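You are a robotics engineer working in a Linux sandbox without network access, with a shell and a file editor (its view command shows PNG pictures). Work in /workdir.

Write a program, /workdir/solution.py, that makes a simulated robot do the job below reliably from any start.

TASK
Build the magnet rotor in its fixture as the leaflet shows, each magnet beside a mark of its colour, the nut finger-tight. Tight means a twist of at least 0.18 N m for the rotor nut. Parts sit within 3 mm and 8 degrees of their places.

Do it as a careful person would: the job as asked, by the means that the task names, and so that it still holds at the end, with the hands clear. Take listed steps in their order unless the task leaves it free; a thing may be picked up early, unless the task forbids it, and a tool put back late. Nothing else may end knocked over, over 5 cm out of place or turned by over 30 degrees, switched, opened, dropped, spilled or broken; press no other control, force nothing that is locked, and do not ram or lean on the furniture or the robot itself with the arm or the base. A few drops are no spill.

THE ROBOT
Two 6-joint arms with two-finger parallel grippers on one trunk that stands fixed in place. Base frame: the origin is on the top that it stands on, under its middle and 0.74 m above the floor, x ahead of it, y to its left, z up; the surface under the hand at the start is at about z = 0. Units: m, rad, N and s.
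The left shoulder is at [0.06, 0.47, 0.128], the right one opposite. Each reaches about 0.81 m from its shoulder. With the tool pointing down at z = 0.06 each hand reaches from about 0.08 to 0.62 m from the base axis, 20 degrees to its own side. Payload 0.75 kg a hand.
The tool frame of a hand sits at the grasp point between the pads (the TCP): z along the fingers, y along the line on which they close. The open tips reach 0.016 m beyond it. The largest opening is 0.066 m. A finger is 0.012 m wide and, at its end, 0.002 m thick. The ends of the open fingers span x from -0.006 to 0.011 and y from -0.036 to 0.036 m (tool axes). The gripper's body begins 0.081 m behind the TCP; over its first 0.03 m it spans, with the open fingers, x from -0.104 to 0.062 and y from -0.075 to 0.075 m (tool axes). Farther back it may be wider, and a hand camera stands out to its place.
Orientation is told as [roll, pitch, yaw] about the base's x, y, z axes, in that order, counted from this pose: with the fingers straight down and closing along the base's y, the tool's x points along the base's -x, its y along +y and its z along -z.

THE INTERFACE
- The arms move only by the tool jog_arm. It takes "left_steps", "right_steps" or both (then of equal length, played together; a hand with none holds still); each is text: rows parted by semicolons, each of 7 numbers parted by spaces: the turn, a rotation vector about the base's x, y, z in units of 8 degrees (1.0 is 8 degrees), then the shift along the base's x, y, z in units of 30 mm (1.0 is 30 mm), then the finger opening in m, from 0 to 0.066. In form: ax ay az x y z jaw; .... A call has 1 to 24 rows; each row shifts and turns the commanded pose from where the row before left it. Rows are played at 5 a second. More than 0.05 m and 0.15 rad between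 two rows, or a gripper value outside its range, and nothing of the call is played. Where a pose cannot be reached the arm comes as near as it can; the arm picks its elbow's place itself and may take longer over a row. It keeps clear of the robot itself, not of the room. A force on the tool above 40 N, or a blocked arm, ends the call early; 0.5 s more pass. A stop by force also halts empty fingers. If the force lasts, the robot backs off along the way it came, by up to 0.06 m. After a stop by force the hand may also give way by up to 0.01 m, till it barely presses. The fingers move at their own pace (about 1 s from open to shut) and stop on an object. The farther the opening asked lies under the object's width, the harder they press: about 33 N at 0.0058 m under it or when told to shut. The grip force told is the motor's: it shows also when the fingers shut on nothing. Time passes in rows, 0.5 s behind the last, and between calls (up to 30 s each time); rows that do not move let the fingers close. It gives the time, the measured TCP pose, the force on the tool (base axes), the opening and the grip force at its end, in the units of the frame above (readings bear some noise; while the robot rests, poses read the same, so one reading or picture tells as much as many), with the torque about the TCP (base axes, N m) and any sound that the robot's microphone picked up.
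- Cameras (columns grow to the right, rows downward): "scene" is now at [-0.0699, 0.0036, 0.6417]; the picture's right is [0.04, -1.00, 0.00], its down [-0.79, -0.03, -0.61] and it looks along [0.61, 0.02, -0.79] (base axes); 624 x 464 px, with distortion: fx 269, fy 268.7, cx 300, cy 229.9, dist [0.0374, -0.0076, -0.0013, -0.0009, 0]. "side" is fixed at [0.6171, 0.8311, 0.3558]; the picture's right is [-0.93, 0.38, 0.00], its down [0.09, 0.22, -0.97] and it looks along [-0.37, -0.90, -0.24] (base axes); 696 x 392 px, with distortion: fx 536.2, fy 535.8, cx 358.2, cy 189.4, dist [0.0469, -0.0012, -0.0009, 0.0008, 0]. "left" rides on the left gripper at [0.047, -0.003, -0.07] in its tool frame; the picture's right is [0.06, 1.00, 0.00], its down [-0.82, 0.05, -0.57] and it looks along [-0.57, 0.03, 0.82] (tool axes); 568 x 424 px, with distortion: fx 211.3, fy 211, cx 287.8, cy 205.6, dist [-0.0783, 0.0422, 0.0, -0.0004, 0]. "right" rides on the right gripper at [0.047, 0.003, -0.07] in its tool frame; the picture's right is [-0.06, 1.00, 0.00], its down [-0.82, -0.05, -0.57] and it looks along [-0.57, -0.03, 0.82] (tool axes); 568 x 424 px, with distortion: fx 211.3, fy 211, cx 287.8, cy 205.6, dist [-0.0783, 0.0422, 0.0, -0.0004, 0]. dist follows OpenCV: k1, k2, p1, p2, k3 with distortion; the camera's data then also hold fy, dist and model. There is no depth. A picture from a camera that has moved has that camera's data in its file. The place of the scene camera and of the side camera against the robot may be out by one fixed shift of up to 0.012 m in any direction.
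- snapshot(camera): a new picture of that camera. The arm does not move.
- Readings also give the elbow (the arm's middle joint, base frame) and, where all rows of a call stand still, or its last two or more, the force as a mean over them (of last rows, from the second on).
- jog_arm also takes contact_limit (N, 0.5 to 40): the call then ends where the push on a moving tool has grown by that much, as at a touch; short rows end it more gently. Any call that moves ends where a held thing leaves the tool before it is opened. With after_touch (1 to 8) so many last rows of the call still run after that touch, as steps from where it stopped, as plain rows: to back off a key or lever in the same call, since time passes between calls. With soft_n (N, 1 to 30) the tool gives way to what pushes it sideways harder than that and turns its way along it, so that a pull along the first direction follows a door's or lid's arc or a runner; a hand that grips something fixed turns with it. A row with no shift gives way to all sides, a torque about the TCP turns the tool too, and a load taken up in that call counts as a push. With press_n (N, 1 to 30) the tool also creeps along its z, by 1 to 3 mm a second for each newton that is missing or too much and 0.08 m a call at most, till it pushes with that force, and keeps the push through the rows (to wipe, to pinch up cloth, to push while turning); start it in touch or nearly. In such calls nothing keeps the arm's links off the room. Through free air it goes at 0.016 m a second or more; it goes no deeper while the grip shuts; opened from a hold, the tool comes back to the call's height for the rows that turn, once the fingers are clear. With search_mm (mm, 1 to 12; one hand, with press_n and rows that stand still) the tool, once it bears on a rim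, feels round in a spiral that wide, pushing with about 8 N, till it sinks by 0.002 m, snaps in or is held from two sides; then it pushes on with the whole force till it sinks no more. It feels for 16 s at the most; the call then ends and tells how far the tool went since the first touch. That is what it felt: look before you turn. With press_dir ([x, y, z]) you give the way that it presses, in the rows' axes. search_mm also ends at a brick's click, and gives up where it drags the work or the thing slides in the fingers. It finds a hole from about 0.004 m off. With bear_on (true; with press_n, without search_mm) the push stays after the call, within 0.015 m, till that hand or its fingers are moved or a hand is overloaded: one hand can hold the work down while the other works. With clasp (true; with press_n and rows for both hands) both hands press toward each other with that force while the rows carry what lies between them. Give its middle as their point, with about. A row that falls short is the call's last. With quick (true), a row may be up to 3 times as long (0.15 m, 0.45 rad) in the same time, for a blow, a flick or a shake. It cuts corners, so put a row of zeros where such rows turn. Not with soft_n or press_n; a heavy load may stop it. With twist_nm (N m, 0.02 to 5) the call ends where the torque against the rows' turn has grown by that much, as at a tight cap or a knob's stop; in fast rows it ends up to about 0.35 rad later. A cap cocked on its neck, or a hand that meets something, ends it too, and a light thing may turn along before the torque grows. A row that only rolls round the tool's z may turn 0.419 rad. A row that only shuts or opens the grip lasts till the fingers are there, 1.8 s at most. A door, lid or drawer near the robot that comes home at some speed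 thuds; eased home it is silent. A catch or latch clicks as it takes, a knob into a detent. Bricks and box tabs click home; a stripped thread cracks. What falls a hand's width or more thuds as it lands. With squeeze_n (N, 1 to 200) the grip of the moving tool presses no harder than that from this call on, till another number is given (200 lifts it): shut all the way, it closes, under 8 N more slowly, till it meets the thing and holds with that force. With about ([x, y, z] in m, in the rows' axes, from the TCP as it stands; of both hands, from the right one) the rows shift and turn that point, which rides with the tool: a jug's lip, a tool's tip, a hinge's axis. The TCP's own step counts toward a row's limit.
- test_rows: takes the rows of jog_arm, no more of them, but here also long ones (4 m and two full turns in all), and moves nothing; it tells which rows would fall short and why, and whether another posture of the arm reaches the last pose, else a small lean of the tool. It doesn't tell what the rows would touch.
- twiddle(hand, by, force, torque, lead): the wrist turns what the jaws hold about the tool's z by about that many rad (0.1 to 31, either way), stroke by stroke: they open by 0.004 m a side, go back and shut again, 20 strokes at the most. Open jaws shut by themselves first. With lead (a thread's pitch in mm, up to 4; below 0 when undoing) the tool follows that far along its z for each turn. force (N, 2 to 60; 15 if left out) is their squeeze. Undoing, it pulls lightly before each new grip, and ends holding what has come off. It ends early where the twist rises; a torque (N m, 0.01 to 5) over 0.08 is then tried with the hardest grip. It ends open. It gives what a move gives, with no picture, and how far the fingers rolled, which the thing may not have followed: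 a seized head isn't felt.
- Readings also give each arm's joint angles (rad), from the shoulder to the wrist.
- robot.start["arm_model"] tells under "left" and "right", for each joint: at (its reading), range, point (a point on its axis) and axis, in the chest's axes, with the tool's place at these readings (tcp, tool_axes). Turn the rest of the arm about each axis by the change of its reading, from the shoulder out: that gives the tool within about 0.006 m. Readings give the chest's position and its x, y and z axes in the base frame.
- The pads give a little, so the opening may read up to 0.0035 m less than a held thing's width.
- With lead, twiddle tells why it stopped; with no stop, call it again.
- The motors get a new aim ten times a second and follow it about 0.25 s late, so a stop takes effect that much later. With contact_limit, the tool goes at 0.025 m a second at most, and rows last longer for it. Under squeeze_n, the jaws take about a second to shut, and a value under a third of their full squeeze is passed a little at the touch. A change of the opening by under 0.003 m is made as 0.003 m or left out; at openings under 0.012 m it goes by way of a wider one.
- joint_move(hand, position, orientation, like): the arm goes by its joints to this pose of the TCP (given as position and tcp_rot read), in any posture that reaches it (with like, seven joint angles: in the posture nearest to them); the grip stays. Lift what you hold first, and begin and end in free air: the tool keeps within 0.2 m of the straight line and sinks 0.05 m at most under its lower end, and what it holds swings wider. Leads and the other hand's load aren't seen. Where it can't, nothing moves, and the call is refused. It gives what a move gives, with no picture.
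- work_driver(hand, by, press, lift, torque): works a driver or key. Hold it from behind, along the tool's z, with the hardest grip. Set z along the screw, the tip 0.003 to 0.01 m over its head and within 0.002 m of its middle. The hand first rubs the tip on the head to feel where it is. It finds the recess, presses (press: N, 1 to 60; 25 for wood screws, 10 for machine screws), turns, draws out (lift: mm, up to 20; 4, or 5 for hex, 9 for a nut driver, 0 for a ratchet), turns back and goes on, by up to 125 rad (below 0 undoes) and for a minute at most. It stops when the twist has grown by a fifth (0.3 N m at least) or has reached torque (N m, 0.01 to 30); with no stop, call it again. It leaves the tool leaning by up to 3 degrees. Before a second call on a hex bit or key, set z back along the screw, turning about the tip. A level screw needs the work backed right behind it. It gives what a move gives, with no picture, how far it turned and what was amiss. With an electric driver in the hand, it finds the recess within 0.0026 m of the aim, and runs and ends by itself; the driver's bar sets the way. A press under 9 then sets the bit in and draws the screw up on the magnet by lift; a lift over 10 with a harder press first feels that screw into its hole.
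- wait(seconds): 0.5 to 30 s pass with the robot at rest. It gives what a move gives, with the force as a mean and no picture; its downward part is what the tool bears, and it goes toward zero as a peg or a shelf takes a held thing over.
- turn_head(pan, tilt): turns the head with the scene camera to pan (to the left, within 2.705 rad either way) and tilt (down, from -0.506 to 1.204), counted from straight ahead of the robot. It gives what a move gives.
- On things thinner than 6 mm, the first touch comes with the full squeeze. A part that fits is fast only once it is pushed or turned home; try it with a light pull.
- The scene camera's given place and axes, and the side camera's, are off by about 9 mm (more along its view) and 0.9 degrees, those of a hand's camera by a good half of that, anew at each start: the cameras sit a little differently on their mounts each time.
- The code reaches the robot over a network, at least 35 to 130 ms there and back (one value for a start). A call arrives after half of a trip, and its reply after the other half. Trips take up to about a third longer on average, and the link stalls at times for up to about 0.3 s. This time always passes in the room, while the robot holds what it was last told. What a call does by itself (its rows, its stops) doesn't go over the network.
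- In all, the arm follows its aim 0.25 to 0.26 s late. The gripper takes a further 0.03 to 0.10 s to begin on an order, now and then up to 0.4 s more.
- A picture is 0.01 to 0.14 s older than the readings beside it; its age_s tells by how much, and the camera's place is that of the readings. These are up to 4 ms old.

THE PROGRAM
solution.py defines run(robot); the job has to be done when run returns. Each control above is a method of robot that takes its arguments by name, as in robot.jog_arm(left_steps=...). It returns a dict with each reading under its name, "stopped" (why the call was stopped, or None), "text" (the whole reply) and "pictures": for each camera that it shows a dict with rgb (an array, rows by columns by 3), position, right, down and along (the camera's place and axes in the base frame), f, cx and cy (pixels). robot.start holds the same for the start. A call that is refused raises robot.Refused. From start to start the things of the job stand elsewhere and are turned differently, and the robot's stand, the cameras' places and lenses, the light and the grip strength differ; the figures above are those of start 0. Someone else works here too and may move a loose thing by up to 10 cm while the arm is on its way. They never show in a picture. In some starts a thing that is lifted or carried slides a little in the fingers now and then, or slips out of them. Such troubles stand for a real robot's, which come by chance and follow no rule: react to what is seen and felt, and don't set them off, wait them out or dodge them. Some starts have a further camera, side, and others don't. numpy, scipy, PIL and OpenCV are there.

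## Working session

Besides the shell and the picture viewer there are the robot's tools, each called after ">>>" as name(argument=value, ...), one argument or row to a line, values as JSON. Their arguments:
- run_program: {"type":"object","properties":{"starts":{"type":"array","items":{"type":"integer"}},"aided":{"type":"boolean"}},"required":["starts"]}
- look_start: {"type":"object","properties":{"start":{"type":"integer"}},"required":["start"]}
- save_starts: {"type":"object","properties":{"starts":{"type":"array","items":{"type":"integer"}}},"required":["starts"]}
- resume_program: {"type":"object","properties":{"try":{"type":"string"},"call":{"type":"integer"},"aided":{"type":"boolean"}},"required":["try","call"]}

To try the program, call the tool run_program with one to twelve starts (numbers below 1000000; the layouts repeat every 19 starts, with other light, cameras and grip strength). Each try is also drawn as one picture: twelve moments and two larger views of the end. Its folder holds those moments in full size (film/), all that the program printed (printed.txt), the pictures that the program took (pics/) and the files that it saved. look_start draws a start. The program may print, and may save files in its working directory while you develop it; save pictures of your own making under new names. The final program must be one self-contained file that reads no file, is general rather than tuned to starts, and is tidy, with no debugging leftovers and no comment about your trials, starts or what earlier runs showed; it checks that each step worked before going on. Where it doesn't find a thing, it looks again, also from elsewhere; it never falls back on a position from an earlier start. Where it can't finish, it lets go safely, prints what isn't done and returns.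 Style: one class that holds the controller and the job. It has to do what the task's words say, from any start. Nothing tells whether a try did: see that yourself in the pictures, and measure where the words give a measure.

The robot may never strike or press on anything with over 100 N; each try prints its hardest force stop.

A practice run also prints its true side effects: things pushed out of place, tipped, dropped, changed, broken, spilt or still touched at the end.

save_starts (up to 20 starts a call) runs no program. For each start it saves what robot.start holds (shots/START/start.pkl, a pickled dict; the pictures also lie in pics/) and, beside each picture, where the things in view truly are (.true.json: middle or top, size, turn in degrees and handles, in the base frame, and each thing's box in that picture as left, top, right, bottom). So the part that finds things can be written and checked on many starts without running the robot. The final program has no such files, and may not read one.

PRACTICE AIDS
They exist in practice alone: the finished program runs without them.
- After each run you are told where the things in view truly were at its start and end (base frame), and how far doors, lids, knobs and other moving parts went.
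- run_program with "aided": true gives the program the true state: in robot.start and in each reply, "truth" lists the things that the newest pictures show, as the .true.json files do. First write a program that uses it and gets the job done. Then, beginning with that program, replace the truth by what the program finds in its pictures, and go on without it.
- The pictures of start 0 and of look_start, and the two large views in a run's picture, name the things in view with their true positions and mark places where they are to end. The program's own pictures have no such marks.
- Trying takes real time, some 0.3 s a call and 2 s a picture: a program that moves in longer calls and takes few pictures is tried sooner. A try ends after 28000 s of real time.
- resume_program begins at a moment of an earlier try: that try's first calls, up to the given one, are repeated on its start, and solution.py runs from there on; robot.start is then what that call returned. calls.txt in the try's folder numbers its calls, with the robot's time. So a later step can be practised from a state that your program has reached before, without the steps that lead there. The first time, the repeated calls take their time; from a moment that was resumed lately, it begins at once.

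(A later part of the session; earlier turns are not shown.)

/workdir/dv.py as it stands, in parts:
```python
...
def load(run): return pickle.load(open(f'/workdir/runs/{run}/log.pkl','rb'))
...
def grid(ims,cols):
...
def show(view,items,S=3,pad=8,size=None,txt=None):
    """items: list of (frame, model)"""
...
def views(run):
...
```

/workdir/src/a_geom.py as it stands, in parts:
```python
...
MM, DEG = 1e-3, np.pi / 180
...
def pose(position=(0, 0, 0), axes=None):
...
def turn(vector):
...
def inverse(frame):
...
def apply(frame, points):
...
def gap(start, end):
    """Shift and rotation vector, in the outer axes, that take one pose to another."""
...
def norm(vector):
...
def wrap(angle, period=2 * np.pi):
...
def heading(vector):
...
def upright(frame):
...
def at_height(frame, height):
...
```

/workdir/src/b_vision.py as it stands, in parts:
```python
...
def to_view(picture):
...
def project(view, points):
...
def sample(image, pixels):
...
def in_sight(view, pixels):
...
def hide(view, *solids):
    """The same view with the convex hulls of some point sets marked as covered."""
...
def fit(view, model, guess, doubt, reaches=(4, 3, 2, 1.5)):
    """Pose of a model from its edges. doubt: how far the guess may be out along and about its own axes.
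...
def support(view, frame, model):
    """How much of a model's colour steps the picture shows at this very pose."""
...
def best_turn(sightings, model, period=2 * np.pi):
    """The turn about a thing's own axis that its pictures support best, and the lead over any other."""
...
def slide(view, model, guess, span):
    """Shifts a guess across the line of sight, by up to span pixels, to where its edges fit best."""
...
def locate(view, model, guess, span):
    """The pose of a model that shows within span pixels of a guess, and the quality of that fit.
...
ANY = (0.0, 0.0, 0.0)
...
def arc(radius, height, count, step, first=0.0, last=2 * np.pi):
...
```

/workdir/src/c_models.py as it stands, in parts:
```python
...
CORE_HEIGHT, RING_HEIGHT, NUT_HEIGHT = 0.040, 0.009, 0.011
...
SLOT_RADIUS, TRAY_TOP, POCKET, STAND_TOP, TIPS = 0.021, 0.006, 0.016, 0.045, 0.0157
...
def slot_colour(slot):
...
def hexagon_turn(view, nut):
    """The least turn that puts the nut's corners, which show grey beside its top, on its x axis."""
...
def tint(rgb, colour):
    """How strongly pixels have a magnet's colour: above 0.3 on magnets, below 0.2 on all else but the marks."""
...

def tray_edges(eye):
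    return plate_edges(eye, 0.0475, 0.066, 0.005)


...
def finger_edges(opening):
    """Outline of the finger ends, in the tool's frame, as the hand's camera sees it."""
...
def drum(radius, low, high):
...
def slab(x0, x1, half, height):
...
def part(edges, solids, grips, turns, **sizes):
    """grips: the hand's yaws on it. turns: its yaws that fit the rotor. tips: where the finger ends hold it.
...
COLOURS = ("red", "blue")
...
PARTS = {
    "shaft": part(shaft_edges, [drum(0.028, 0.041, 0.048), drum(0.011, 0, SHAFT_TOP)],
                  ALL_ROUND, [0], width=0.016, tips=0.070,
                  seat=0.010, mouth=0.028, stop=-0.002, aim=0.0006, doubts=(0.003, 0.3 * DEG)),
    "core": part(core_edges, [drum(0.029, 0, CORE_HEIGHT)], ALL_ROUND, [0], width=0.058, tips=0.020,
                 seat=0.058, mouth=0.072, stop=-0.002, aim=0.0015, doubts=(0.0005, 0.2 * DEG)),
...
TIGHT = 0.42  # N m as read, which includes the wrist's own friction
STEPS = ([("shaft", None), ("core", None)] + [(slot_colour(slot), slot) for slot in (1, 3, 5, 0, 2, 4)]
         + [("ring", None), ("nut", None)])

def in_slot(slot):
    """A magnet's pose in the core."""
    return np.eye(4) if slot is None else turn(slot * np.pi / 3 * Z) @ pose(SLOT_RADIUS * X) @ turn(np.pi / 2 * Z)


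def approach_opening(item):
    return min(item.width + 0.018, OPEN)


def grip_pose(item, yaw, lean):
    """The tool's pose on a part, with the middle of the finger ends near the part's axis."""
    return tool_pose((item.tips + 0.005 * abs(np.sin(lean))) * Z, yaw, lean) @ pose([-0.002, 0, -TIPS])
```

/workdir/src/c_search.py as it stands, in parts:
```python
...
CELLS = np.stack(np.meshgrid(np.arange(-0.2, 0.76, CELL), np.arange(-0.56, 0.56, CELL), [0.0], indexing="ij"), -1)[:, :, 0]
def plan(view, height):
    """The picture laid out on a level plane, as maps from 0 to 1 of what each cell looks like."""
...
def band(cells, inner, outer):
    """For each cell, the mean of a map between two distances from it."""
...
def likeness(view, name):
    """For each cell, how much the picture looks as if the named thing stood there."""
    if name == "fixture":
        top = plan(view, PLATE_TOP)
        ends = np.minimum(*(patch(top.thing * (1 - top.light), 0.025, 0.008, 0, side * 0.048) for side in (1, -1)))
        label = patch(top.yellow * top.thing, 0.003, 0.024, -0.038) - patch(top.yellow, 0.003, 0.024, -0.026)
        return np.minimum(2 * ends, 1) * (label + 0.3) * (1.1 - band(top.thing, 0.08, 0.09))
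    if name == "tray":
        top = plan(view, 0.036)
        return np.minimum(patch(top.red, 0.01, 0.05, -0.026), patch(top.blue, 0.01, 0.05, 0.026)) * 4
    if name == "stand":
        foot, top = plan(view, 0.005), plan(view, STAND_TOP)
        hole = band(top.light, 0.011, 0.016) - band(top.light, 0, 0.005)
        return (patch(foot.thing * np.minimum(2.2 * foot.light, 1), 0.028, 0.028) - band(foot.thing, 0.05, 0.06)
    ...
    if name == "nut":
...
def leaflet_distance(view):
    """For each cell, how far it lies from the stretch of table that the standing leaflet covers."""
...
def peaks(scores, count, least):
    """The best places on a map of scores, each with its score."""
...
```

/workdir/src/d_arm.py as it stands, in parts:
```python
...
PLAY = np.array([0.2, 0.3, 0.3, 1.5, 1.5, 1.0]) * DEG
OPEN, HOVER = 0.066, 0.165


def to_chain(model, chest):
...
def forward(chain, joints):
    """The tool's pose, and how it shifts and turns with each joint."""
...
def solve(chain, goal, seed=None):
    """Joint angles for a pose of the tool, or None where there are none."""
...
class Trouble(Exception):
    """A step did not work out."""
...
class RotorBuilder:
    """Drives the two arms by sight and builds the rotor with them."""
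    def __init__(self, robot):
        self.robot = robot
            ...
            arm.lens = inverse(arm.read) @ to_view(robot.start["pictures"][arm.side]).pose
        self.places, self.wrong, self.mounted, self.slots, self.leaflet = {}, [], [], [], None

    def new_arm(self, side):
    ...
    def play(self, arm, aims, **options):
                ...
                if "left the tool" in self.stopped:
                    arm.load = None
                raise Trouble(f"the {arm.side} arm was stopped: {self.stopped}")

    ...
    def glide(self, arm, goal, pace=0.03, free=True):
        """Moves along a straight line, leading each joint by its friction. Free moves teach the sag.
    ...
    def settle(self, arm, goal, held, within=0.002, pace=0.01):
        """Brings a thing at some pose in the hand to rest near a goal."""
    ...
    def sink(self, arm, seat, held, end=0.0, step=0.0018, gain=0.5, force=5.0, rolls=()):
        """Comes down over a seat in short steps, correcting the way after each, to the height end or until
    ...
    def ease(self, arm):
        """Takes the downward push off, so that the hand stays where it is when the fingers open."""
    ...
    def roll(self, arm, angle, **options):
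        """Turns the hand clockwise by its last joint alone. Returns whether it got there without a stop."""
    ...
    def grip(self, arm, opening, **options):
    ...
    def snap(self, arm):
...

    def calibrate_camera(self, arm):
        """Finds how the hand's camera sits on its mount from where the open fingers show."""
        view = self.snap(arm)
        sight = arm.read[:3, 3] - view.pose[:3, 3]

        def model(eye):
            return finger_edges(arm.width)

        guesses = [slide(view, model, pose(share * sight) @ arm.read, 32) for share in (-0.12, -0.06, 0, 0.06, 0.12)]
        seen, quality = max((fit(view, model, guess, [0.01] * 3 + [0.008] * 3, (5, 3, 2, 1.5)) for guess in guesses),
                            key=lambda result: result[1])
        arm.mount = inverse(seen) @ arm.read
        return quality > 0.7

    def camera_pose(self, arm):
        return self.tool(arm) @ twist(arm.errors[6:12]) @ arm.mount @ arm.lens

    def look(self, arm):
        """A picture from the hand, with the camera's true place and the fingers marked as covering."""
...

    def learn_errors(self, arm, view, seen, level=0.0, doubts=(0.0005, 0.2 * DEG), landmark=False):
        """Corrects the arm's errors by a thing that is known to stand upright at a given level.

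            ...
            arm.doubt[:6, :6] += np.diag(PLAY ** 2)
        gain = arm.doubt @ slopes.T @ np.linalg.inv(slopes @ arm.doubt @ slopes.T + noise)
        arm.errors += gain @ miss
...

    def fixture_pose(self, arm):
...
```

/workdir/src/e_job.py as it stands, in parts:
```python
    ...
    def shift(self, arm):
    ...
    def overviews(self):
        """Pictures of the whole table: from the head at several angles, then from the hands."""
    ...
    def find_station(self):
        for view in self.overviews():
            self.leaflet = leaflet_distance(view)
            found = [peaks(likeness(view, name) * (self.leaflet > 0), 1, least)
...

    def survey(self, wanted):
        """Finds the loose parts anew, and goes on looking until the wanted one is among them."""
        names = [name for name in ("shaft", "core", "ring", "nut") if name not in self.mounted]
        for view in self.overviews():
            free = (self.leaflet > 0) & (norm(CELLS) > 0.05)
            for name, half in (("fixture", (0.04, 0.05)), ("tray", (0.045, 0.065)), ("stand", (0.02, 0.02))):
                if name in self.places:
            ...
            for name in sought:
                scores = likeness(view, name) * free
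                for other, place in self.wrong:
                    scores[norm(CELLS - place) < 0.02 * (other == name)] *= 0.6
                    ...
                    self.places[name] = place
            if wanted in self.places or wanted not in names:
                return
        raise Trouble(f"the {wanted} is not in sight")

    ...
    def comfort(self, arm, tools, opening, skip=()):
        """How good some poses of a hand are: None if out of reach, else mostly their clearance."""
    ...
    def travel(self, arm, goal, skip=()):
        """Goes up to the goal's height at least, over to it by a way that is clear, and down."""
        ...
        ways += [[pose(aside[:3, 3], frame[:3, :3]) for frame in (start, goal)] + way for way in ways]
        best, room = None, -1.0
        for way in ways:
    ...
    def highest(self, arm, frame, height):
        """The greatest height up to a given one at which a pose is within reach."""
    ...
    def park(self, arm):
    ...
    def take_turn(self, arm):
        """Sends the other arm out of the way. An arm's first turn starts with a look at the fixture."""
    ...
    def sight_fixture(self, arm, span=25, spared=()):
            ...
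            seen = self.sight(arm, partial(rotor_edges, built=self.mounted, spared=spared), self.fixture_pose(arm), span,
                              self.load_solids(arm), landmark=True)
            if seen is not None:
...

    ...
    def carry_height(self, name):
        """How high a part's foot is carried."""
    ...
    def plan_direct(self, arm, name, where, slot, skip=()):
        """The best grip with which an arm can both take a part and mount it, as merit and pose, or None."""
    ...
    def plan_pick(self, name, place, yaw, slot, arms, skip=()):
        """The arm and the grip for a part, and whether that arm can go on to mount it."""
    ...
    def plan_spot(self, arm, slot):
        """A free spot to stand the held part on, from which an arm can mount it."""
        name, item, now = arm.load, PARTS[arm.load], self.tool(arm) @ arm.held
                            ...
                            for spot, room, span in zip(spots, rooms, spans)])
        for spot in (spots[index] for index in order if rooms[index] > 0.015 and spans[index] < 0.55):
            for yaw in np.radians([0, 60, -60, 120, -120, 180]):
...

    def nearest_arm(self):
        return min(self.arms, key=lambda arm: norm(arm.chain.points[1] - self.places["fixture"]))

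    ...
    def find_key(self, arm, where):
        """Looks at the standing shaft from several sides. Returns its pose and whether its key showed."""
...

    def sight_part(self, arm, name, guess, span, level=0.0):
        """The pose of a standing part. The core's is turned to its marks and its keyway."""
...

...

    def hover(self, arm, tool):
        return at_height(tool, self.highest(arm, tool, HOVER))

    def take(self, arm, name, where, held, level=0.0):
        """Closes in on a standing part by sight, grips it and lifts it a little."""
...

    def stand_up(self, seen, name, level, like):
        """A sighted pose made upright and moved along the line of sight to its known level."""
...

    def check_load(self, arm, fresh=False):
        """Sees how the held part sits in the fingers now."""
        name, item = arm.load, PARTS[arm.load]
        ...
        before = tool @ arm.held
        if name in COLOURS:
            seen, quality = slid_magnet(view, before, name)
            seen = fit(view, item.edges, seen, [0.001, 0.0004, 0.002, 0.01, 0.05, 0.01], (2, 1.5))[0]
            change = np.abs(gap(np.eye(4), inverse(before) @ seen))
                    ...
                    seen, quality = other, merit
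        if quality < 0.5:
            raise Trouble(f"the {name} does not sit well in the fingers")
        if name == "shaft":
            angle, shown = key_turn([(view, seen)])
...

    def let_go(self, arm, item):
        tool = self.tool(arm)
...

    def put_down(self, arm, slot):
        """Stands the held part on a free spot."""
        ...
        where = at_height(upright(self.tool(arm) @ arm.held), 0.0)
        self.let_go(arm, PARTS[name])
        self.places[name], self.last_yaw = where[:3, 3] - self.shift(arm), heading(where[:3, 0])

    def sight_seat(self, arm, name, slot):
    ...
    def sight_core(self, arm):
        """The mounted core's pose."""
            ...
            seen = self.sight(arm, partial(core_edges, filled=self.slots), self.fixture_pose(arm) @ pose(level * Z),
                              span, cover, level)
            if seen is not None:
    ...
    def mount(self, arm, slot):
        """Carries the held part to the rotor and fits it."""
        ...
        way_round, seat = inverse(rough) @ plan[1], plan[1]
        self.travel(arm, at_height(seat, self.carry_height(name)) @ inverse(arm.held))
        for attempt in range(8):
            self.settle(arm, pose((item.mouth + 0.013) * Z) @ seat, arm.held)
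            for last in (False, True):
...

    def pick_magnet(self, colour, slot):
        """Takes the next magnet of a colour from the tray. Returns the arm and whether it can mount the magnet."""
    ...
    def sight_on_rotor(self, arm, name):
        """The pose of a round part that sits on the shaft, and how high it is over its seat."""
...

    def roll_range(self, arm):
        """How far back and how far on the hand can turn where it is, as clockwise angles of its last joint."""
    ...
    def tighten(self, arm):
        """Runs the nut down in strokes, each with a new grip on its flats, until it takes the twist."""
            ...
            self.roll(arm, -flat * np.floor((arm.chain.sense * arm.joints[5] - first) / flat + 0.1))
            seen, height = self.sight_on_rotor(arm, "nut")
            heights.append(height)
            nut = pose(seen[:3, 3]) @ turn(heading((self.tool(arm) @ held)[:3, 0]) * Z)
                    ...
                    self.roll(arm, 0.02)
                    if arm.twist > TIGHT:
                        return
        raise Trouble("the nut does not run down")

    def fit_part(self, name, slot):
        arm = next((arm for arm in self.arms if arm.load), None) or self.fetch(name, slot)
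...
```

View /workdir/start0/pics/000_scene.png

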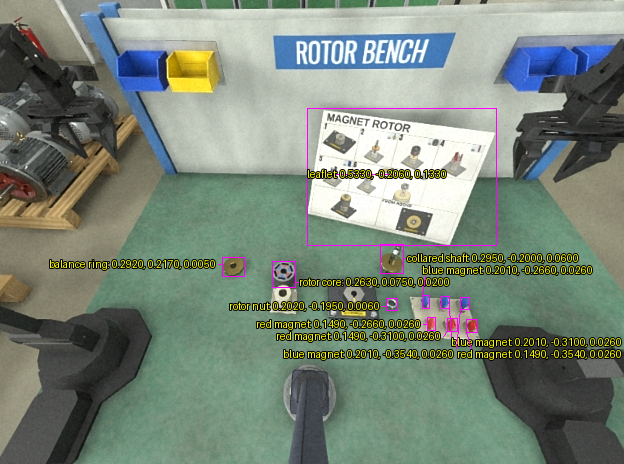

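```bash
cd /workdir && grep -h calibrate_camera runs/0[123]*/log.txt | cut -d' ' -f3 | sort | uniq -c; grep -n -B1 -A2 "left the tool" runs/030_start15/calls.txt | cut -c1-260 | head -30; head -5 runs/030_start15/calls.txt | cut -c1-300; ls runs/030_start15
cat > t17.py <<'E'
from dv import *
import re,collections
R=collections.defaultdict(list); ims=[]
def on_rotor(view,rotor,name):
    item=PARTS[name]; view,seat=hide(view,apply(rotor,drum(0.006,0.126,0.13))),rotor@pose(item.seat*Z)
    doubt,reaches=([0.0005,0.0005,0.002]+[0.01]*3,(3,2,1.5))
    seen,q=max((fit(view,item.edges,seat@pose(h*Z),doubt,reaches) for h in np.arange(0,item.mouth+.002,.002)),key=lambda r:r[1])
    def col(fr,r,h):
        px=project(view,apply(fr,arc(r,h,36,ANY)[:,:3])); ok=in_sight(view,px); return np.log(np.median(sample(view.image,px)[ok],0)+10)
    a,b=col(seen,.010,NUT_HEIGHT),col(seat,.021,0)
    ims.append(show(view,[(seen,item.edges)],3,25,190,f'{q:.2f}'))
    return q,(inverse(seat)@seen)[2,3]*1e3,a[0]-a[2],b[0]-b[2]
for run in sorted(glob.glob('runs/023_*')+glob.glob('runs/030_*')):
    V=views(run[5:]+'/'); L=open(run+'/log.txt').read()
    post=re.findall(r'sight #(\d+) . rotor_edges\S+ q[\d.]+ \[.*\n(?:\d+ sight_on_rotor (\w+)|!!!!! the (shaft))',L)
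    nuts=[int(i) for i,n,_ in post if n=='nut']
    for i,n,n2 in post:
        n=n or n2; i=int(i); t,v,fr=V[i]
        if n=='nut' and i in(nuts[0],nuts[-1]): R['nut+'].append(on_rotor(v,fr[0],n))
        if n=='ring': R['nut-'].append(on_rotor(v,fr[0],'nut'))
for k,r in sorted(R.items()): print(k,' '.join(f'{q:.2f}/{h:.1f}/{a:.2f}/{b:.2f}' for q,h,a,b in r))
cv2.imwrite('v/a.png',grid(ims,6))
E
python t17.py
```

```text
     62 True
1 4.0 s jog_arm
2 4.1 s snapshot
3 6.5 s jog_arm
4 6.6 s snapshot
5 8.0 s turn_head
calls.txt
film
film.png
log.txt
pics
printed.txt
solution.py
states.pkl
views.pkl
nut+ 0.79/10.1/-0.12/0.38 0.73/0.7/-0.11/0.45 0.80/10.4/0.01/0.41 0.77/2.0/0.01/0.59 0.69/10.0/0.06/0.55 0.61/0.7/0.08/0.66 0.81/10.4/0.08/0.56 0.82/0.8/0.07/0.57 0.56/9.5/0.00/0.13 0.76/1.0/0.09/0.52 0.67/11.5/-0.02/0.19 0.73/1.4/-0.03/0.56 0.64/10.2/0.10/0.53 0.70/0.9/0.10/0.69
nut- 0.52/5.8/0.56/0.61 0.48/0.1/0.33/0.57 0.39/4.9/0.32/0.57 0.41/-0.2/0.32/0.58 0.39/-0.6/0.59/0.55 0.32/9.6/0.17/0.12 0.67/-0.3/0.50/0.52 0.46/0.3/0.61/0.57
```

View /workdir/v/a.png

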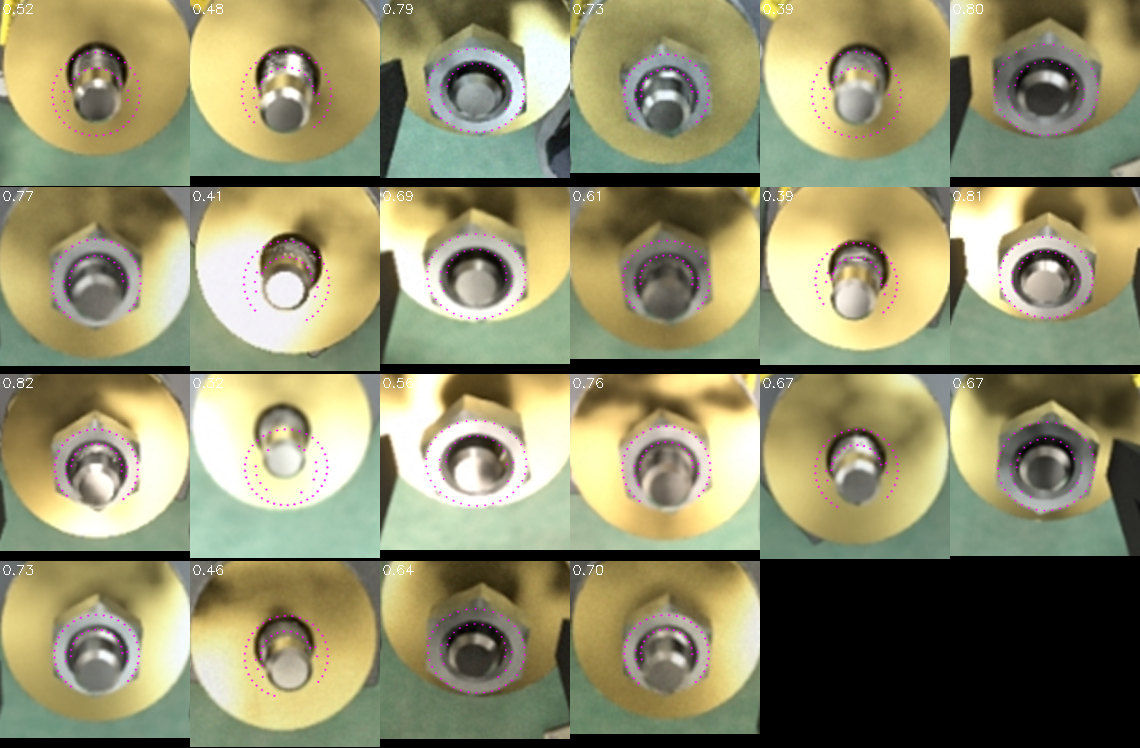

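```bash
cd /workdir && cat > t18.py <<'E'
from dv import *
import re
order=(1,3,5,0,2,4); R=[]; ims=[]
def magnet_height(view, seat, colour):
    heights = np.arange(0, 0.04, 0.002)
    ends = np.array([[(x + dx, y, 0.04) for dx in (-MM, 0, MM) for y in (-MM, 0, MM)] for x in (-0.006, 0.006)])
    pixels = project(view, apply(seat, ends + heights[:, None, None, None] * Z))
    return tint(np.median(sample(view.image, pixels), 2), colour).min(1), in_sight(view,pixels).mean((1,2))
for run in sorted(glob.glob('runs/023_*')+glob.glob('runs/030_*')):
    V=views(run[5:]+'/'); L=open(run+'/log.txt').read()
    post={int(m) for m in re.findall(r'sight #(\d+) . core_edges\d q[\d.]+ \[.*\n\d+ sight_in_slot',L)}
    for i in post:
        t,v,fr=V[i]; n=int(t[-1])
        for k,slot in enumerate(order):
            if k<n: continue
            T,ok=magnet_height(v,fr[0]@in_slot(slot),slot_colour(slot))
            R.append((k==n,slot%2,T[0],np.argmax(T<.25)*2-2,ok[0]))
R=np.array(R)
for f in (0,1):
  for c in (0,1):
    r=R[(R[:,0]==f)&(R[:,1]==c)]; print('filled',f,'red',c,len(r),'tint',np.percentile(r[:,2],[0,5,50,95,100]).round(2),'h',np.percentile(r[:,3],[0,5,50,95,100]).round(),r[:,4].min())
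E
python t18.py; python t7.py
```

```text
filled 0 red 0 107 tint [-0.62 -0.54 -0.26 -0.07 -0.04] h [-2. -2. -2. -2. -2.] 0.0
filled 0 red 1 27 tint [-0.23 -0.16  0.    0.09  0.15] h [-2. -2. -2. -2. -2.] 0.0
filled 1 red 0 25 tint [0.4  0.42 0.47 0.56 0.58] h [ 4.  4.  4.  8. 10.] 0.0
filled 1 red 1 27 tint [0.38 0.73 0.9  1.09 1.15] h [6. 6. 6. 8. 8.] 0.1111111111111111
filled 0 red 0 74 tint [-0.54 -0.47 -0.3  -0.08 -0.03] max [ 14.  19.  28.  55. 239.] rel [0.09 0.09 0.15 0.3  1.26] 0.5238095238095238
filled 0 red 1 15 tint [-0.12 -0.05  0.08  0.13  0.16] max [ 21.  22.  33. 118. 254.] rel [0.11 0.12 0.18 0.47 1.  ] 1.0
filled 1 red 0 23 tint [0.41 0.44 0.49 0.58 0.6 ] max [151. 155. 201. 233. 240.] rel [0.98 1.01 1.24 1.45 1.63] 1.0
filled 1 red 1 26 tint [0.39 0.75 0.94 1.23 1.29] max [166. 173. 203. 251. 255.] rel [0.93 1.02 1.27 1.9  2.08] 0.7142857142857143
```

```bash
cd /workdir && cat > t19.py <<'E'
from dv import *
R=[];F=[]
import json
for d in sorted(glob.glob('shots/*/start.pkl')):
    S=pickle.load(open(d,'rb')); v=to_view(S['pictures']['scene'])
    leaf=leaflet_distance(v)
    tray=peaks(likeness(v,'tray')*(leaf>0),1,.2); fx=peaks(likeness(v,'fixture')*(leaf>0),1,.7)
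    if not tray or not fx: print(d,'no tray'); continue
    tray=tray[0][0]; out=[]
    for c,x in (('red',-.026),('blue',.026)):
        m=band(getattr(plan(v,.025),c),0,.006)*(leaf>0)
        s=[m[norm(CELLS-tray-[x,y,0])<.02].max() for y in (-.044,0,.044)]
        free=(norm(CELLS-tray)>.09)&(CELLS[...,0]<.5)
        p=peaks(m*free,2,0.05)
        out.append(f'{c} {np.round(s,2)} false '+' '.join(f'{np.round(q[:2],2)}{a:.2f}' for q,a in p))
    print(d[6:-10],*out)
E
python t19.py
```

```text
0 red [1. 1. 1.] false [0.26 0.05]0.16 [0.29 0.06]0.12 blue [1. 1. 1.] false [0.28 0.05]0.25 [0.26 0.06]0.19
1 red [1.   0.98 0.95] false [-0.08  0.27]0.23 [-0.1   0.25]0.16 blue [0.88 0.75 0.71] false [-0.09  0.26]0.13 [-0.06  0.26]0.13
10 red [1. 1. 1.] false [ 0.11 -0.15]0.17 [ 0.09 -0.13]0.16 blue [0.98 0.94 0.8 ] false 
11 red [1.   1.   0.99] false [0.42 0.02]0.10 blue [0.99 0.96 0.83] false 
12 red [0.97 0.84 0.63] false [0.11 0.33]0.11 blue [0.83 0.57 0.34] false [0.13 0.33]0.12
13 red [1.   1.   0.94] false  blue [0.85 0.81 0.55] false 
14 red [0.94 0.81 0.73] false [0.19 0.32]0.10 [0.17 0.3 ]0.08 blue [0.71 0.38 0.37] false 
15 red [1.   0.97 0.9 ] false  blue [0.98 0.9  0.78] false [0.25 0.13]0.16 [0.27 0.14]0.12
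16 red [1. 1. 1.] false  blue [0.96 0.9  0.79] false 
17 red [1.   1.   0.99] false [0.14 0.34]0.26 [0.16 0.33]0.18 blue [1.   0.97 0.91] false [0.15 0.35]0.20 [0.13 0.33]0.12
18 red [0.97 0.92 0.85] false  blue [0.77 0.59 0.63] false 
19 red [1.   1.   0.99] false  blue [0.94 0.93 0.65] false 
2 red [1.   1.   0.99] false [0.24 0.27]0.15 [0.25 0.24]0.14 blue [1.   1.   0.97] false [0.24 0.25]0.41 [0.27 0.24]0.31
20 red [0.99 0.97 0.88] false [-0.08  0.26]0.35 [-0.07  0.23]0.30 blue [0.81 0.67 0.41] false [-0.07  0.25]0.33 [-0.09  0.23]0.10
21 red [1.   1.   0.98] false [0.28 0.25]0.12 blue [0.95 0.8  0.62] false 
22 red [0.96 0.88 0.83] false [0.33 0.12]0.26 [0.35 0.15]0.23 blue [0.77 0.64 0.53] false [0.32 0.13]0.07
23 red [1. 1. 1.] false [0.35 0.3 ]0.47 [0.33 0.32]0.29 blue [0.94 0.91 0.84] false [0.35 0.31]0.20 [0.32 0.3 ]0.19
24 red [1.   1.   0.97] false [0.03 0.28]0.40 [0.05 0.3 ]0.38 blue [0.95 0.92 0.69] false [0.03 0.27]0.18 [0.03 0.3 ]0.16
25 red [0.99 0.97 0.86] false  blue [0.95 0.83 0.69] false 
26 red [1.   0.97 0.9 ] false  blue [0.9  0.73 0.61] false 
27 red [0.97 0.93 0.84] false  blue [0.92 0.85 0.74] false 
28 red [1.   0.99 0.94] false [0.38 0.28]0.14 [0.36 0.3 ]0.09 blue [0.99 0.96 0.89] false [0.36 0.28]0.54 [0.37 0.31]0.39
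29 red [1. 1. 1.] false [ 0.08 -0.14]0.34 [ 0.11 -0.14]0.31 blue [0.94 0.89 0.78] false [ 0.11 -0.13]0.15
3 red [1.   0.95 0.83] false [0.35 0.16]0.05 blue [0.94 0.8  0.59] false [0.35 0.14]0.10 [0.38 0.14]0.08
30 red [1.   1.   0.99] false  blue [1.   0.98 0.94] false 
31 red [0.96 0.89 0.73] false [0.11 0.35]0.26 [0.11 0.32]0.11 blue [0.74 0.59 0.31] false 
32 red [1.   1.   0.95] false  blue [0.98 0.93 0.82] false 
33 red [0.95 0.84 0.75] false [0.17 0.29]0.18 [0.19 0.31]0.15 blue [0.74 0.68 0.43] false [0.21 0.3 ]0.18 [0.18 0.27]0.12
34 red [0.99 0.96 0.86] false  blue [0.96 0.94 0.76] false 
35 red [1. 1. 1.] false [0.36 0.01]0.06 blue [1.   0.98 0.93] false 
36 red [1. 1. 1.] false [0.11 0.34]0.36 [0.12 0.31]0.24 blue [1.   0.99 0.96] false [0.13 0.35]0.32 [0.11 0.33]0.18
37 red [1.   0.99 0.91] false  blue [0.86 0.68 0.6 ] false 
4 red [0. 1. 0.] false [0.34 0.27]0.08 blue [0.   0.9  0.54] false [ 0.31 -0.22]0.35
5 red [1. 1. 1.] false [0.07 0.28]0.45 [0.04 0.26]0.31 blue [0.9  0.8  0.54] false [0.05 0.27]0.10
6 red [0.99 0.94 0.92] false  blue [0.92 0.79 0.76] false 
7 red [1.   1.   0.95] false [0.38 0.21]0.31 [0.38 0.18]0.10 blue [1.   0.95 0.87] false [0.39 0.22]0.36 [0.4  0.19]0.24
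8 red [0.99 0.93 0.88] false  blue [0.91 0.85 0.76] false 
9 red [1.   0.99 0.96] false [0.38 0.3 ]0.38 [0.35 0.29]0.28 blue [0.88 0.76 0.67] false 
```

```bash
cd /workdir && cp -r src src_ctx6 && python - <<'E'
import re
def sub(f,a,b,n=1):
    s=open(f).read(); assert s.count(a)>=1,(f,a); assert n==0 or s.count(a)==n,(f,a,s.count(a)); open(f,'w').write(s.replace(a,b))
def cut(f,start,end,new):
    s=open(f).read(); i=s.index(start); j=s.index(end,i) if end else len(s); open(f,'w').write(s[:i]+new+s[j:])
M,S,D,J='src/c_models.py','src/c_search.py','src/d_arm.py','src/e_job.py'
sub(M,'''def tray_edges(eye):''','''def magnet_height(view, seat, colour):
    """How far a magnet stands out of its slot, or None where the slot shows no such magnet."""
    heights = np.arange(0, 0.05, 0.002)
    ends = MM * np.array([[(end + x, y, 40) for x in (-1, 0, 1) for y in (-1, 0, 1)] for end in (-6, 6)])
    rgb = sample(view.image, project(view, apply(seat, ends + heights[:, None, None, None] * Z)))
    shown = tint(np.median(rgb, 2), colour).min(1) > 0.25
    return heights[shown.argmin()] - 0.008 if shown[0] else None


def fit_on_shaft(view, rotor, name):
    """The pose of a round part at whatever height it sits on the rotor's axis, or None where it does not show."""
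    item, keyed = PARTS[name], name in ("shaft", "core")
    if name != "shaft":
        view = hide(view, apply(rotor, drum(0.006, 0.126, 0.13)))
    doubt = [0.0005, 0.0005, 0.002] + ([0.025, 0.025, 0.04] if keyed else [0.01] * 3)
    seen, quality = max((fit(view, item.edges, rotor @ pose(height * Z), doubt, (6,) * keyed + (3, 2, 1.5))
                         for height in item.seat + np.arange(0, item.mouth + 0.002, 0.002)), key=lambda result: result[1])
    if name == "nut":
        pixels = project(view, apply(seen, arc(0.01, NUT_HEIGHT, 36, ANY)[:, :3]))
        red, _, blue = np.log(np.median(sample(view.image, pixels), 0) + 10)
        seen, quality = seen @ turn(hexagon_turn(view, seen) * Z), quality * (red - blue < 0.24)
    return seen if quality > 0.45 else None


def tray_edges(eye):''')
sub(M,'''def approach_opening(item):
    return min(item.width + 0.018, OPEN)
''','''def approach_opening(item):
    return min(item.width + 0.018, OPEN)


def release_opening(width):
    """Beside a magnet in the core there is little room for the fingers."""
    return min(width + (0.006 if width < 0.01 else 0.018), OPEN)
''')
sub(S,'''    if name == "stand":''','''    if name in COLOURS:
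        return band(getattr(plan(view, 0.025), name), 0, 0.006)
    if name == "stand":''')
sub(D,'''OPEN, HOVER = 0.066, 0.165
''','''OPEN, HOVER = 0.066, 0.165
LEVEL, ON_AXIS, IN_PLACE = [2, 3, 4], [0, 1, 2, 3, 4], [0, 1, 2, 3, 4, 5]  # which of x, y, z and the turns are known
''')
sub(D,'''        self.places, self.wrong, self.mounted, self.slots, self.leaflet = {}, [], [], [], None
''','''        self.places, self.yaws, self.wrong, self.leaflet, self.view = {}, {}, [], None, None
        self.pockets = {colour: tray_pockets(colour) for colour in COLOURS}
        self.mounted, self.slots, self.post, self.mishap, self.tight = [], [], None, False, False
''')
sub(M,'''def in_slot(slot):''','''def tray_pockets(colour):
    return [np.array([0.026 if colour == "blue" else -0.026, y, TRAY_TOP]) for y in (0.044, 0.0, -0.044)]


def in_slot(slot):''')
cut(D,'    def calibrate_camera','    def camera_pose','''    def calibrate_camera(self, arm):
        """Finds how the hand's camera sits on its mount from where the open fingers show."""
        def model(eye):
            return finger_edges(arm.width)

        for least in (0.7, 0.65, 0.6, 0.5):
            view = self.snap(arm)
            sight = arm.read[:3, 3] - view.pose[:3, 3]
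            guesses = [slide(view, model, pose(share * sight) @ arm.read, 32) for share in (-0.12, -0.06, 0, 0.06, 0.12)]
            seen, quality = max((fit(view, model, guess, [0.01] * 3 + [0.008] * 3, (5, 3, 2, 1.5)) for guess in guesses),
                                key=lambda result: result[1])
            if quality > least:
                arm.mount = inverse(seen) @ arm.read
                return
            self.roll(arm, -0.6 * arm.chain.sense * np.sign(arm.joints[5]))
        raise Trouble(f"the {arm.side} camera does not show the fingers clearly")

''')
cut(D,'    def learn_errors','        gain = arm.doubt','''    def learn_errors(self, arm, view, seen, level=0.0, doubts=(0.0005, 0.2 * DEG), known=LEVEL):
        """Corrects the arm's errors by a thing that stands upright at a given level, or is even a landmark.

        A great surprise is put down to play in the joints. Returns the thing's pose after the correction."""
        tool, slopes = forward(arm.chain, arm.joints + arm.errors[:6])
        slopes = np.c_[slopes, np.kron(np.eye(2), tool[:3, :3]), -np.eye(6)[:, [0, 1, 5]]]
        slopes[:3, :12] += np.cross(slopes[3:, :12].T, seen[:3, 3] - tool[:3, 3]).T
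        expected = upright(pose(seen[:3, 3] * [1, 1, 0], seen[:3, :3])) if known == LEVEL else self.fixture_pose(arm)
        miss, slopes = gap(seen, pose(level * Z) @ expected)[known], slopes[known]
        noise = np.diag(np.repeat(doubts, 3)[known] ** 2)
        if miss @ np.linalg.solve(slopes @ arm.doubt @ slopes.T + noise, miss) > 4 * len(known):
            arm.doubt += np.diag(np.r_[PLAY, np.zeros(6), [0.003 * (known != LEVEL)] * 2, 0.0] ** 2)
''')
sub(J,'landmark=True','known=IN_PLACE')
sub(J,'''                              span, cover, level)''','''                              span, cover, level, known=ON_AXIS)''')
cut(J,'    def survey','            free = ','''    def survey(self, wanted):
        """Finds the loose parts anew, and goes on looking until the wanted one is among them or in the tray."""
        names = [name for name in ("shaft", "core", "ring", "nut") if name not in self.mounted]
        names += [wanted] * (wanted in COLOURS)
        for view in self.overviews():
''')
sub(J,'''                scores = likeness(view, name) * free
''','''                scores = likeness(hide(view, *magnet_homes) if name in COLOURS else view, name) * free
''')
sub(J,'''        for view in self.overviews():
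            free = ''','''        magnet_homes = (drum(0.035, 0.05, 0.1) + self.places["fixture"],
                        np.vstack([slab(-0.04, 0.04, 0.052, z) for z in (0.015, 0.05)]) + self.places["tray"])
        for view in self.overviews():
            free = ''')
sub(J,'''            if wanted in self.places or wanted not in names:
                return
''','''            if wanted in self.places or self.pockets.get(wanted):
                return
        if wanted in COLOURS:
            self.pockets[wanted] = tray_pockets(wanted)
''')
sub(J,'''        best, room = None, -1.0''','''        best, room = [], -1.0''')
cut(J,'        for spot in (spots[index]','    def nearest_arm','''        usable = []
        for spot in (spots[index] for index in order if rooms[index] > 0.015 and spans[index] < 0.55):
            for yaw in np.radians([0, 60, -60, 120, -120, 180]):
                where = pose(spot + self.shift(arm)) @ turn((heading(now[:3, 0]) + yaw) * Z)
                tools = [at_height(where, height) @ inverse(arm.held) for height in (0.0, 0.07)]
                rating = self.comfort(arm, tools, approach_opening(item), (name,))
                if rating and rating[0] > 0.008:
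                    usable.append(where)
                    if any(self.plan_direct(other, name, pose(self.shift(other) - self.shift(arm)) @ where, slot)
                           for other in self.arms):
                        return where
        if not usable:
            raise Trouble(f"there is no free spot for the {name}")
        return usable[0]

''')
sub(J,'''"""A free spot to stand the held part on, from which an arm can mount it."""''','''"""A free spot to stand the held part on, if possible one from which an arm can mount it."""''')
cut(J,'    def sight_part','    def hover','''    def sight_part(self, arm, name, guess):
        """The pose of a part that stands on the table near a guess, turned as the part is, or None."""
        item, span = PARTS[name], 40
        if name in COLOURS:
            view = self.look(arm)
            fits = [locate(view, item.edges, guess @ turn(angle * Z), span) for angle in np.radians(range(0, 180, 20))]
            best = np.argmax([quality + 0.1 * (index == 0) for index, (_, quality) in enumerate(fits)])
            seen = self.sight(arm, item.edges, fits[best][0], 4, level=None)
            return None if seen is None else self.stand_up(seen, name, 0.0, None)
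        if name == "core":
            view = self.look(arm)
            guess = slide(view, core_rims, guess, span)
            guess, span = fit(view, core_rims, guess, [0.015] * 3 + [0.03, 0.03, 1e-4], (6, 4, 2))[0], 4
            guess = guess @ turn(best_turn([(view, guess)], core_edges, 120 * DEG)[0] * Z)
        seen = self.sight(arm, item.edges, guess, span, doubts=item.doubts)
        if seen is not None and name == "core":
            seen = max((seen @ turn(third * 120 * DEG * Z) for third in range(3)),
                       key=lambda frame: support(self.view, frame, keyway_edges))
        if seen is not None and name == "nut":
            seen = seen @ turn(hexagon_turn(self.view, seen) * Z)
        return seen

    def pick_loose(self, name, slot):
        """Takes a part from the table. Returns the arm and whether it can mount the part."""
        for _ in range(3):
            place, yaw = self.places[name], self.yaws.get(name, 0.0)
            arm, held, _ = self.plan_pick(name, place, yaw, slot, self.arms)
            self.take_turn(arm)
            where = pose(place + self.shift(arm)) @ turn(yaw * Z)
            arm.jaw = OPEN
            self.travel(arm, self.hover(arm, where @ inverse(held)))
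            where = self.sight_part(arm, name, where)
            if where is None:
                self.wrong.append((name, self.places.pop(name)))
                raise Trouble(f"the {name} is not where it seemed to be")
            self.remember(arm, name, where)
            if norm(self.places[name] - place) < 0.025 and (slot is None or abs(wrap(self.yaws[name] - yaw, np.pi)) < 0.3):
                break
        where, sure = self.find_key(arm, where) if name == "shaft" else (upright(where), True)
        _, held, direct = self.plan_pick(name, self.places[name], heading(where[:3, 0]), slot, [arm])
        del self.places[name]
        self.grasp(arm, name, self.close_in(arm, name, where, held), held)
        return arm, direct and sure

    def pick_magnet(self, colour, slot):
        """Takes the next magnet of a colour from the tray. Returns the arm and whether it can mount the magnet."""
        pockets = self.pockets[colour]
        arm, held, direct = self.plan_pick(colour, self.places["tray"] + pockets[0], 0.0, slot, self.arms, ("tray",))
        self.take_turn(arm)
        tray = pose(self.places["tray"] + self.shift(arm))
        arm.jaw = OPEN
        self.travel(arm, self.hover(arm, tray @ pose(pockets[0]) @ inverse(held)))
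        tray = self.sight(arm, tray_edges, tray, 30, doubts=(0.002, 0.7 * DEG))
        if tray is None:
            raise Trouble("the magnet tray does not show")
        self.places["tray"] = tray[:3, 3] * [1, 1, 0] - self.shift(arm)
        pocket = pockets.pop(0)
        where = self.close_in(arm, colour, at_height(upright(tray) @ pose(pocket), TRAY_TOP), held, TRAY_TOP)
        pockets.append(pocket)  # a magnet that slips falls back into it
        self.grasp(arm, colour, where, held)
        return arm, direct

    def remember(self, arm, name, where):
        self.places[name], self.yaws[name] = where[:3, 3] * [1, 1, 0] - self.shift(arm), heading(where[:3, 0])

''')
cut(J,'    def take(self','    def stand_up','''    def close_in(self, arm, name, where, held, level=0.0):
        """Brings the open fingers just over a standing part by sight. Returns the part's pose."""
        item = PARTS[name]
        above = 0.004 if name == "shaft" else item.height - item.tips + 0.006
        if name != "shaft":
            self.travel(arm, self.hover(arm, where @ inverse(held)))
        self.settle(arm, pose((above + 0.01) * Z) @ where, held, pace=0.02)
        arm.jaw = approach_opening(item)
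        model = partial(item.edges, covered=POCKET * (level > 0)) if name in COLOURS else item.edges
        for last in (False, True):
            seen = self.sight(arm, model, where, 10, level=None if name in COLOURS else level, doubts=item.doubts)
            if seen is None:
                raise Trouble(f"the {name} is no longer where it was")
            if name == "nut":
                seen = seen @ turn(hexagon_turn(self.view, seen) * Z)
            where = self.stand_up(seen, name, level, where if name in ("shaft", "ring") else None)
            if not last:
                self.glide(arm, pose(above * Z) @ where @ inverse(held), pace=0.003)
        return where

    def grasp(self, arm, name, where, held):
        """Sinks the open fingers around a part and shuts them on it."""
        self.sink(arm, where, held, 0.008, 0.004)
        if self.sink(arm, where, held)[2] < 0.004:
            self.grip(arm, 0.0)
        if not -0.004 < arm.width - PARTS[name].width < 0.005 or arm.width < 0.002:
            raise Trouble(f"the fingers did not close on the {name}")
        arm.load, arm.held = name, inverse(self.tool(arm)) @ where
        arm.held[1, 3] = 0.0

''')
sub(J,'''        if quality < 0.5:
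            raise Trouble(f"the {name} does not sit well in the fingers")
''','''        if quality < 0.5:
            return
''')
sub(J,'''"""Sees how the held part sits in the fingers now."""''','''"""Checks that the part is still held, and sees how it sits in the fingers now."""''')
cut(J,'    def let_go','        arm.load = None\n        self.glide(arm, pose(0.012','''    def let_go(self, arm):
        tool = self.tool(arm)
        self.ease(arm)
        self.grip(arm, release_opening(arm.width))
''')
sub(J,'''        self.let_go(arm, PARTS[name])
        self.places[name], self.last_yaw = where[:3, 3] - self.shift(arm), heading(where[:3, 0])
''','''        self.remember(arm, name, where)
        self.let_go(arm)
''')
sub(J,'''        self.travel(arm, at_height(seat, self.carry_height(name)) @ inverse(arm.held))
''','''        self.travel(arm, at_height(seat, self.carry_height(name)) @ inverse(arm.held))
        self.post = arm, seat @ inverse(arm.held)
''')
s=open(J).read(); i=s.rindex('    def pick_magnet'); j=s.index('    def roll_range'); s=s[:i]+s[j:]; open(J,'w').write(s)
sub(J,'''            seen, height = self.sight_on_rotor(arm, "nut")
''','''            seen, height = self.sight_fitted(arm, "nut", None)
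            if seen is None:
                raise Trouble("the nut does not show on the shaft")
''')
sub(J,'''                    if arm.twist > TIGHT:
''','''                    if arm.twist > TIGHT:
                        self.tight = True
''')
cut(J,'    def fit_part',None,'''    # ------------------------------------------------------------ checking

    def sight_fitted(self, arm, name, slot):
        """The pose of a part on the rotor and its height over its seat, both None where it does not show there."""
        if slot is None:
            rotor = self.sight_fixture(arm, spared=[name])
            seen = fit_on_shaft(self.view, rotor, name)
            return seen, None if seen is None else (inverse(rotor) @ seen)[2, 3] - PARTS[name].seat
        seat = self.sight_core(arm) @ in_slot(slot)
        height = magnet_height(self.view, seat, name)
        return None if height is None else seat @ pose(height * Z), height

    def inspect(self, name, slot):
        """Looks for a part from where a hand last brought it over the rotor, then from either side of that."""
        arm, tool = self.post
        self.take_turn(arm)
        self.grip(arm, OPEN)
        for aside in (0.0, 0.7, -0.7):
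            spot = self.hover(arm, tool @ turn(aside * Z))
            if aside and (self.comfort(arm, [spot], OPEN) or [0])[0] < 0.005:
                continue
            if norm(gap(self.tool(arm), spot) * [1, 1, 1, 0, 0, 0.1]) > 0.025:
                self.travel(arm, spot)
            seen, height = self.sight_fitted(arm, name, slot)
            if seen is not None:
                return seen, height
        return None, None

    def regrip(self, name, where):
        """Takes hold again of a part that sits on the rotor."""
        arm, item = self.post[0], PARTS[name]
        held = min((inverse(grip_pose(item, yaw, 0.0)) for yaw in item.grips),
                   key=lambda grip: norm(gap(self.post[1], where @ inverse(grip))[3:]))
        self.grip(arm, release_opening(item.width))
        self.settle(arm, pose(0.025 * Z) @ upright(where), held)
        self.grasp(arm, name, upright(where), held)
        return arm

    # ------------------------------------------------------------ the job

    def fetch(self, name, slot):
        """Gets a part into a hand that can mount it, by way of the table if need be."""
        for _ in range(3):
            if slot is None or (self.mishap and name not in self.places):
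                self.survey(name)
            arm, direct = self.pick_loose(name, slot) if name in self.places else self.pick_magnet(name, slot)
            self.glide(arm, pose(0.025 * Z) @ self.tool(arm), pace=0.005)
            self.check_load(arm, True)
            if direct:
                return arm
            self.put_down(arm, slot)
        raise Trouble(f"the {name} cannot be held so that it can be mounted")

    def free_hands(self, slot):
        """Lifts the hands clear, and stands a part that is still held on the table."""
        for arm in self.arms:
            if not arm.jaw and not arm.load:
                self.let_go(arm)
            tool = self.tool(arm)
            if tool[2, 3] < HOVER - 0.015 or arm.load:
                self.glide(arm, at_height(tool, self.highest(arm, tool, HOVER + 0.02)), pace=0.008, free=False)
            if arm.load:
                self.put_down(arm, slot)

    def advance(self, name, slot):
        """Does what a part needs next, from wherever it is now. Returns True once it is seen to be home."""
        self.free_hands(slot)
        seen, height = self.inspect(name, slot) if self.post else (None, None)
        if seen is None:
            arm = self.fetch(name, slot)
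            self.mount(arm, slot)
        elif height < (0.004 if slot is None else 0.008) and (self.tight or name != "nut"):
            self.mounted.append(name)
            self.slots += [slot] * (slot is not None)
            self.post, self.mishap = None, False
            return True
        else:
            arm = self.regrip(name, seen)
            if name != "nut":
                raise Trouble(f"the {name} did not go home")
        if name == "nut":
            self.tighten(arm)
        self.let_go(arm)
        return False

    def get_ready(self):
        for arm in self.arms:
            self.park(arm)
            self.calibrate_camera(arm)
        self.find_station()
        return True

    def withdraw(self):
        self.free_hands(None)
        for arm in self.arms:
            self.park(arm)
        return True

    def persist(self, tries, action, *arguments):
        """Repeats an action until it reports success. Returns whether it did."""
        for _ in range(tries):
            try:
                if action(*arguments):
                    return True
            except (Trouble, self.robot.Refused) as trouble:
                print(f"Trouble: {trouble}")
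                self.mishap = True
        return False

    def build(self):
        if self.persist(3, self.get_ready):
            for name, slot in STEPS:
                if not self.persist(12, self.advance, name, slot):
                    break
        if not self.persist(4, self.withdraw):
            print("Not done: drawing the hands back.")
        left = [name + " magnet" * (name in COLOURS) for name, _ in STEPS[len(self.mounted):]]
        print(f"Not done: fitting the {', '.join(left)}." if left else "The rotor is built and its nut is tight.")


def run(robot):
    RotorBuilder(robot).build()
''')
E
grep -n "take(\|let_go(\|sight_on_rotor\|last_yaw\|surprise" src/*.py
```

```text
src/d_arm.py:241:        A great surprise is put down to play in the joints. Returns the thing's pose after the correction."""
src/e_job.py:423:    def let_go(self, arm):
src/e_job.py:442:        self.let_go(arm)
src/e_job.py:589:                self.let_go(arm)
src/e_job.py:614:        self.let_go(arm)
```

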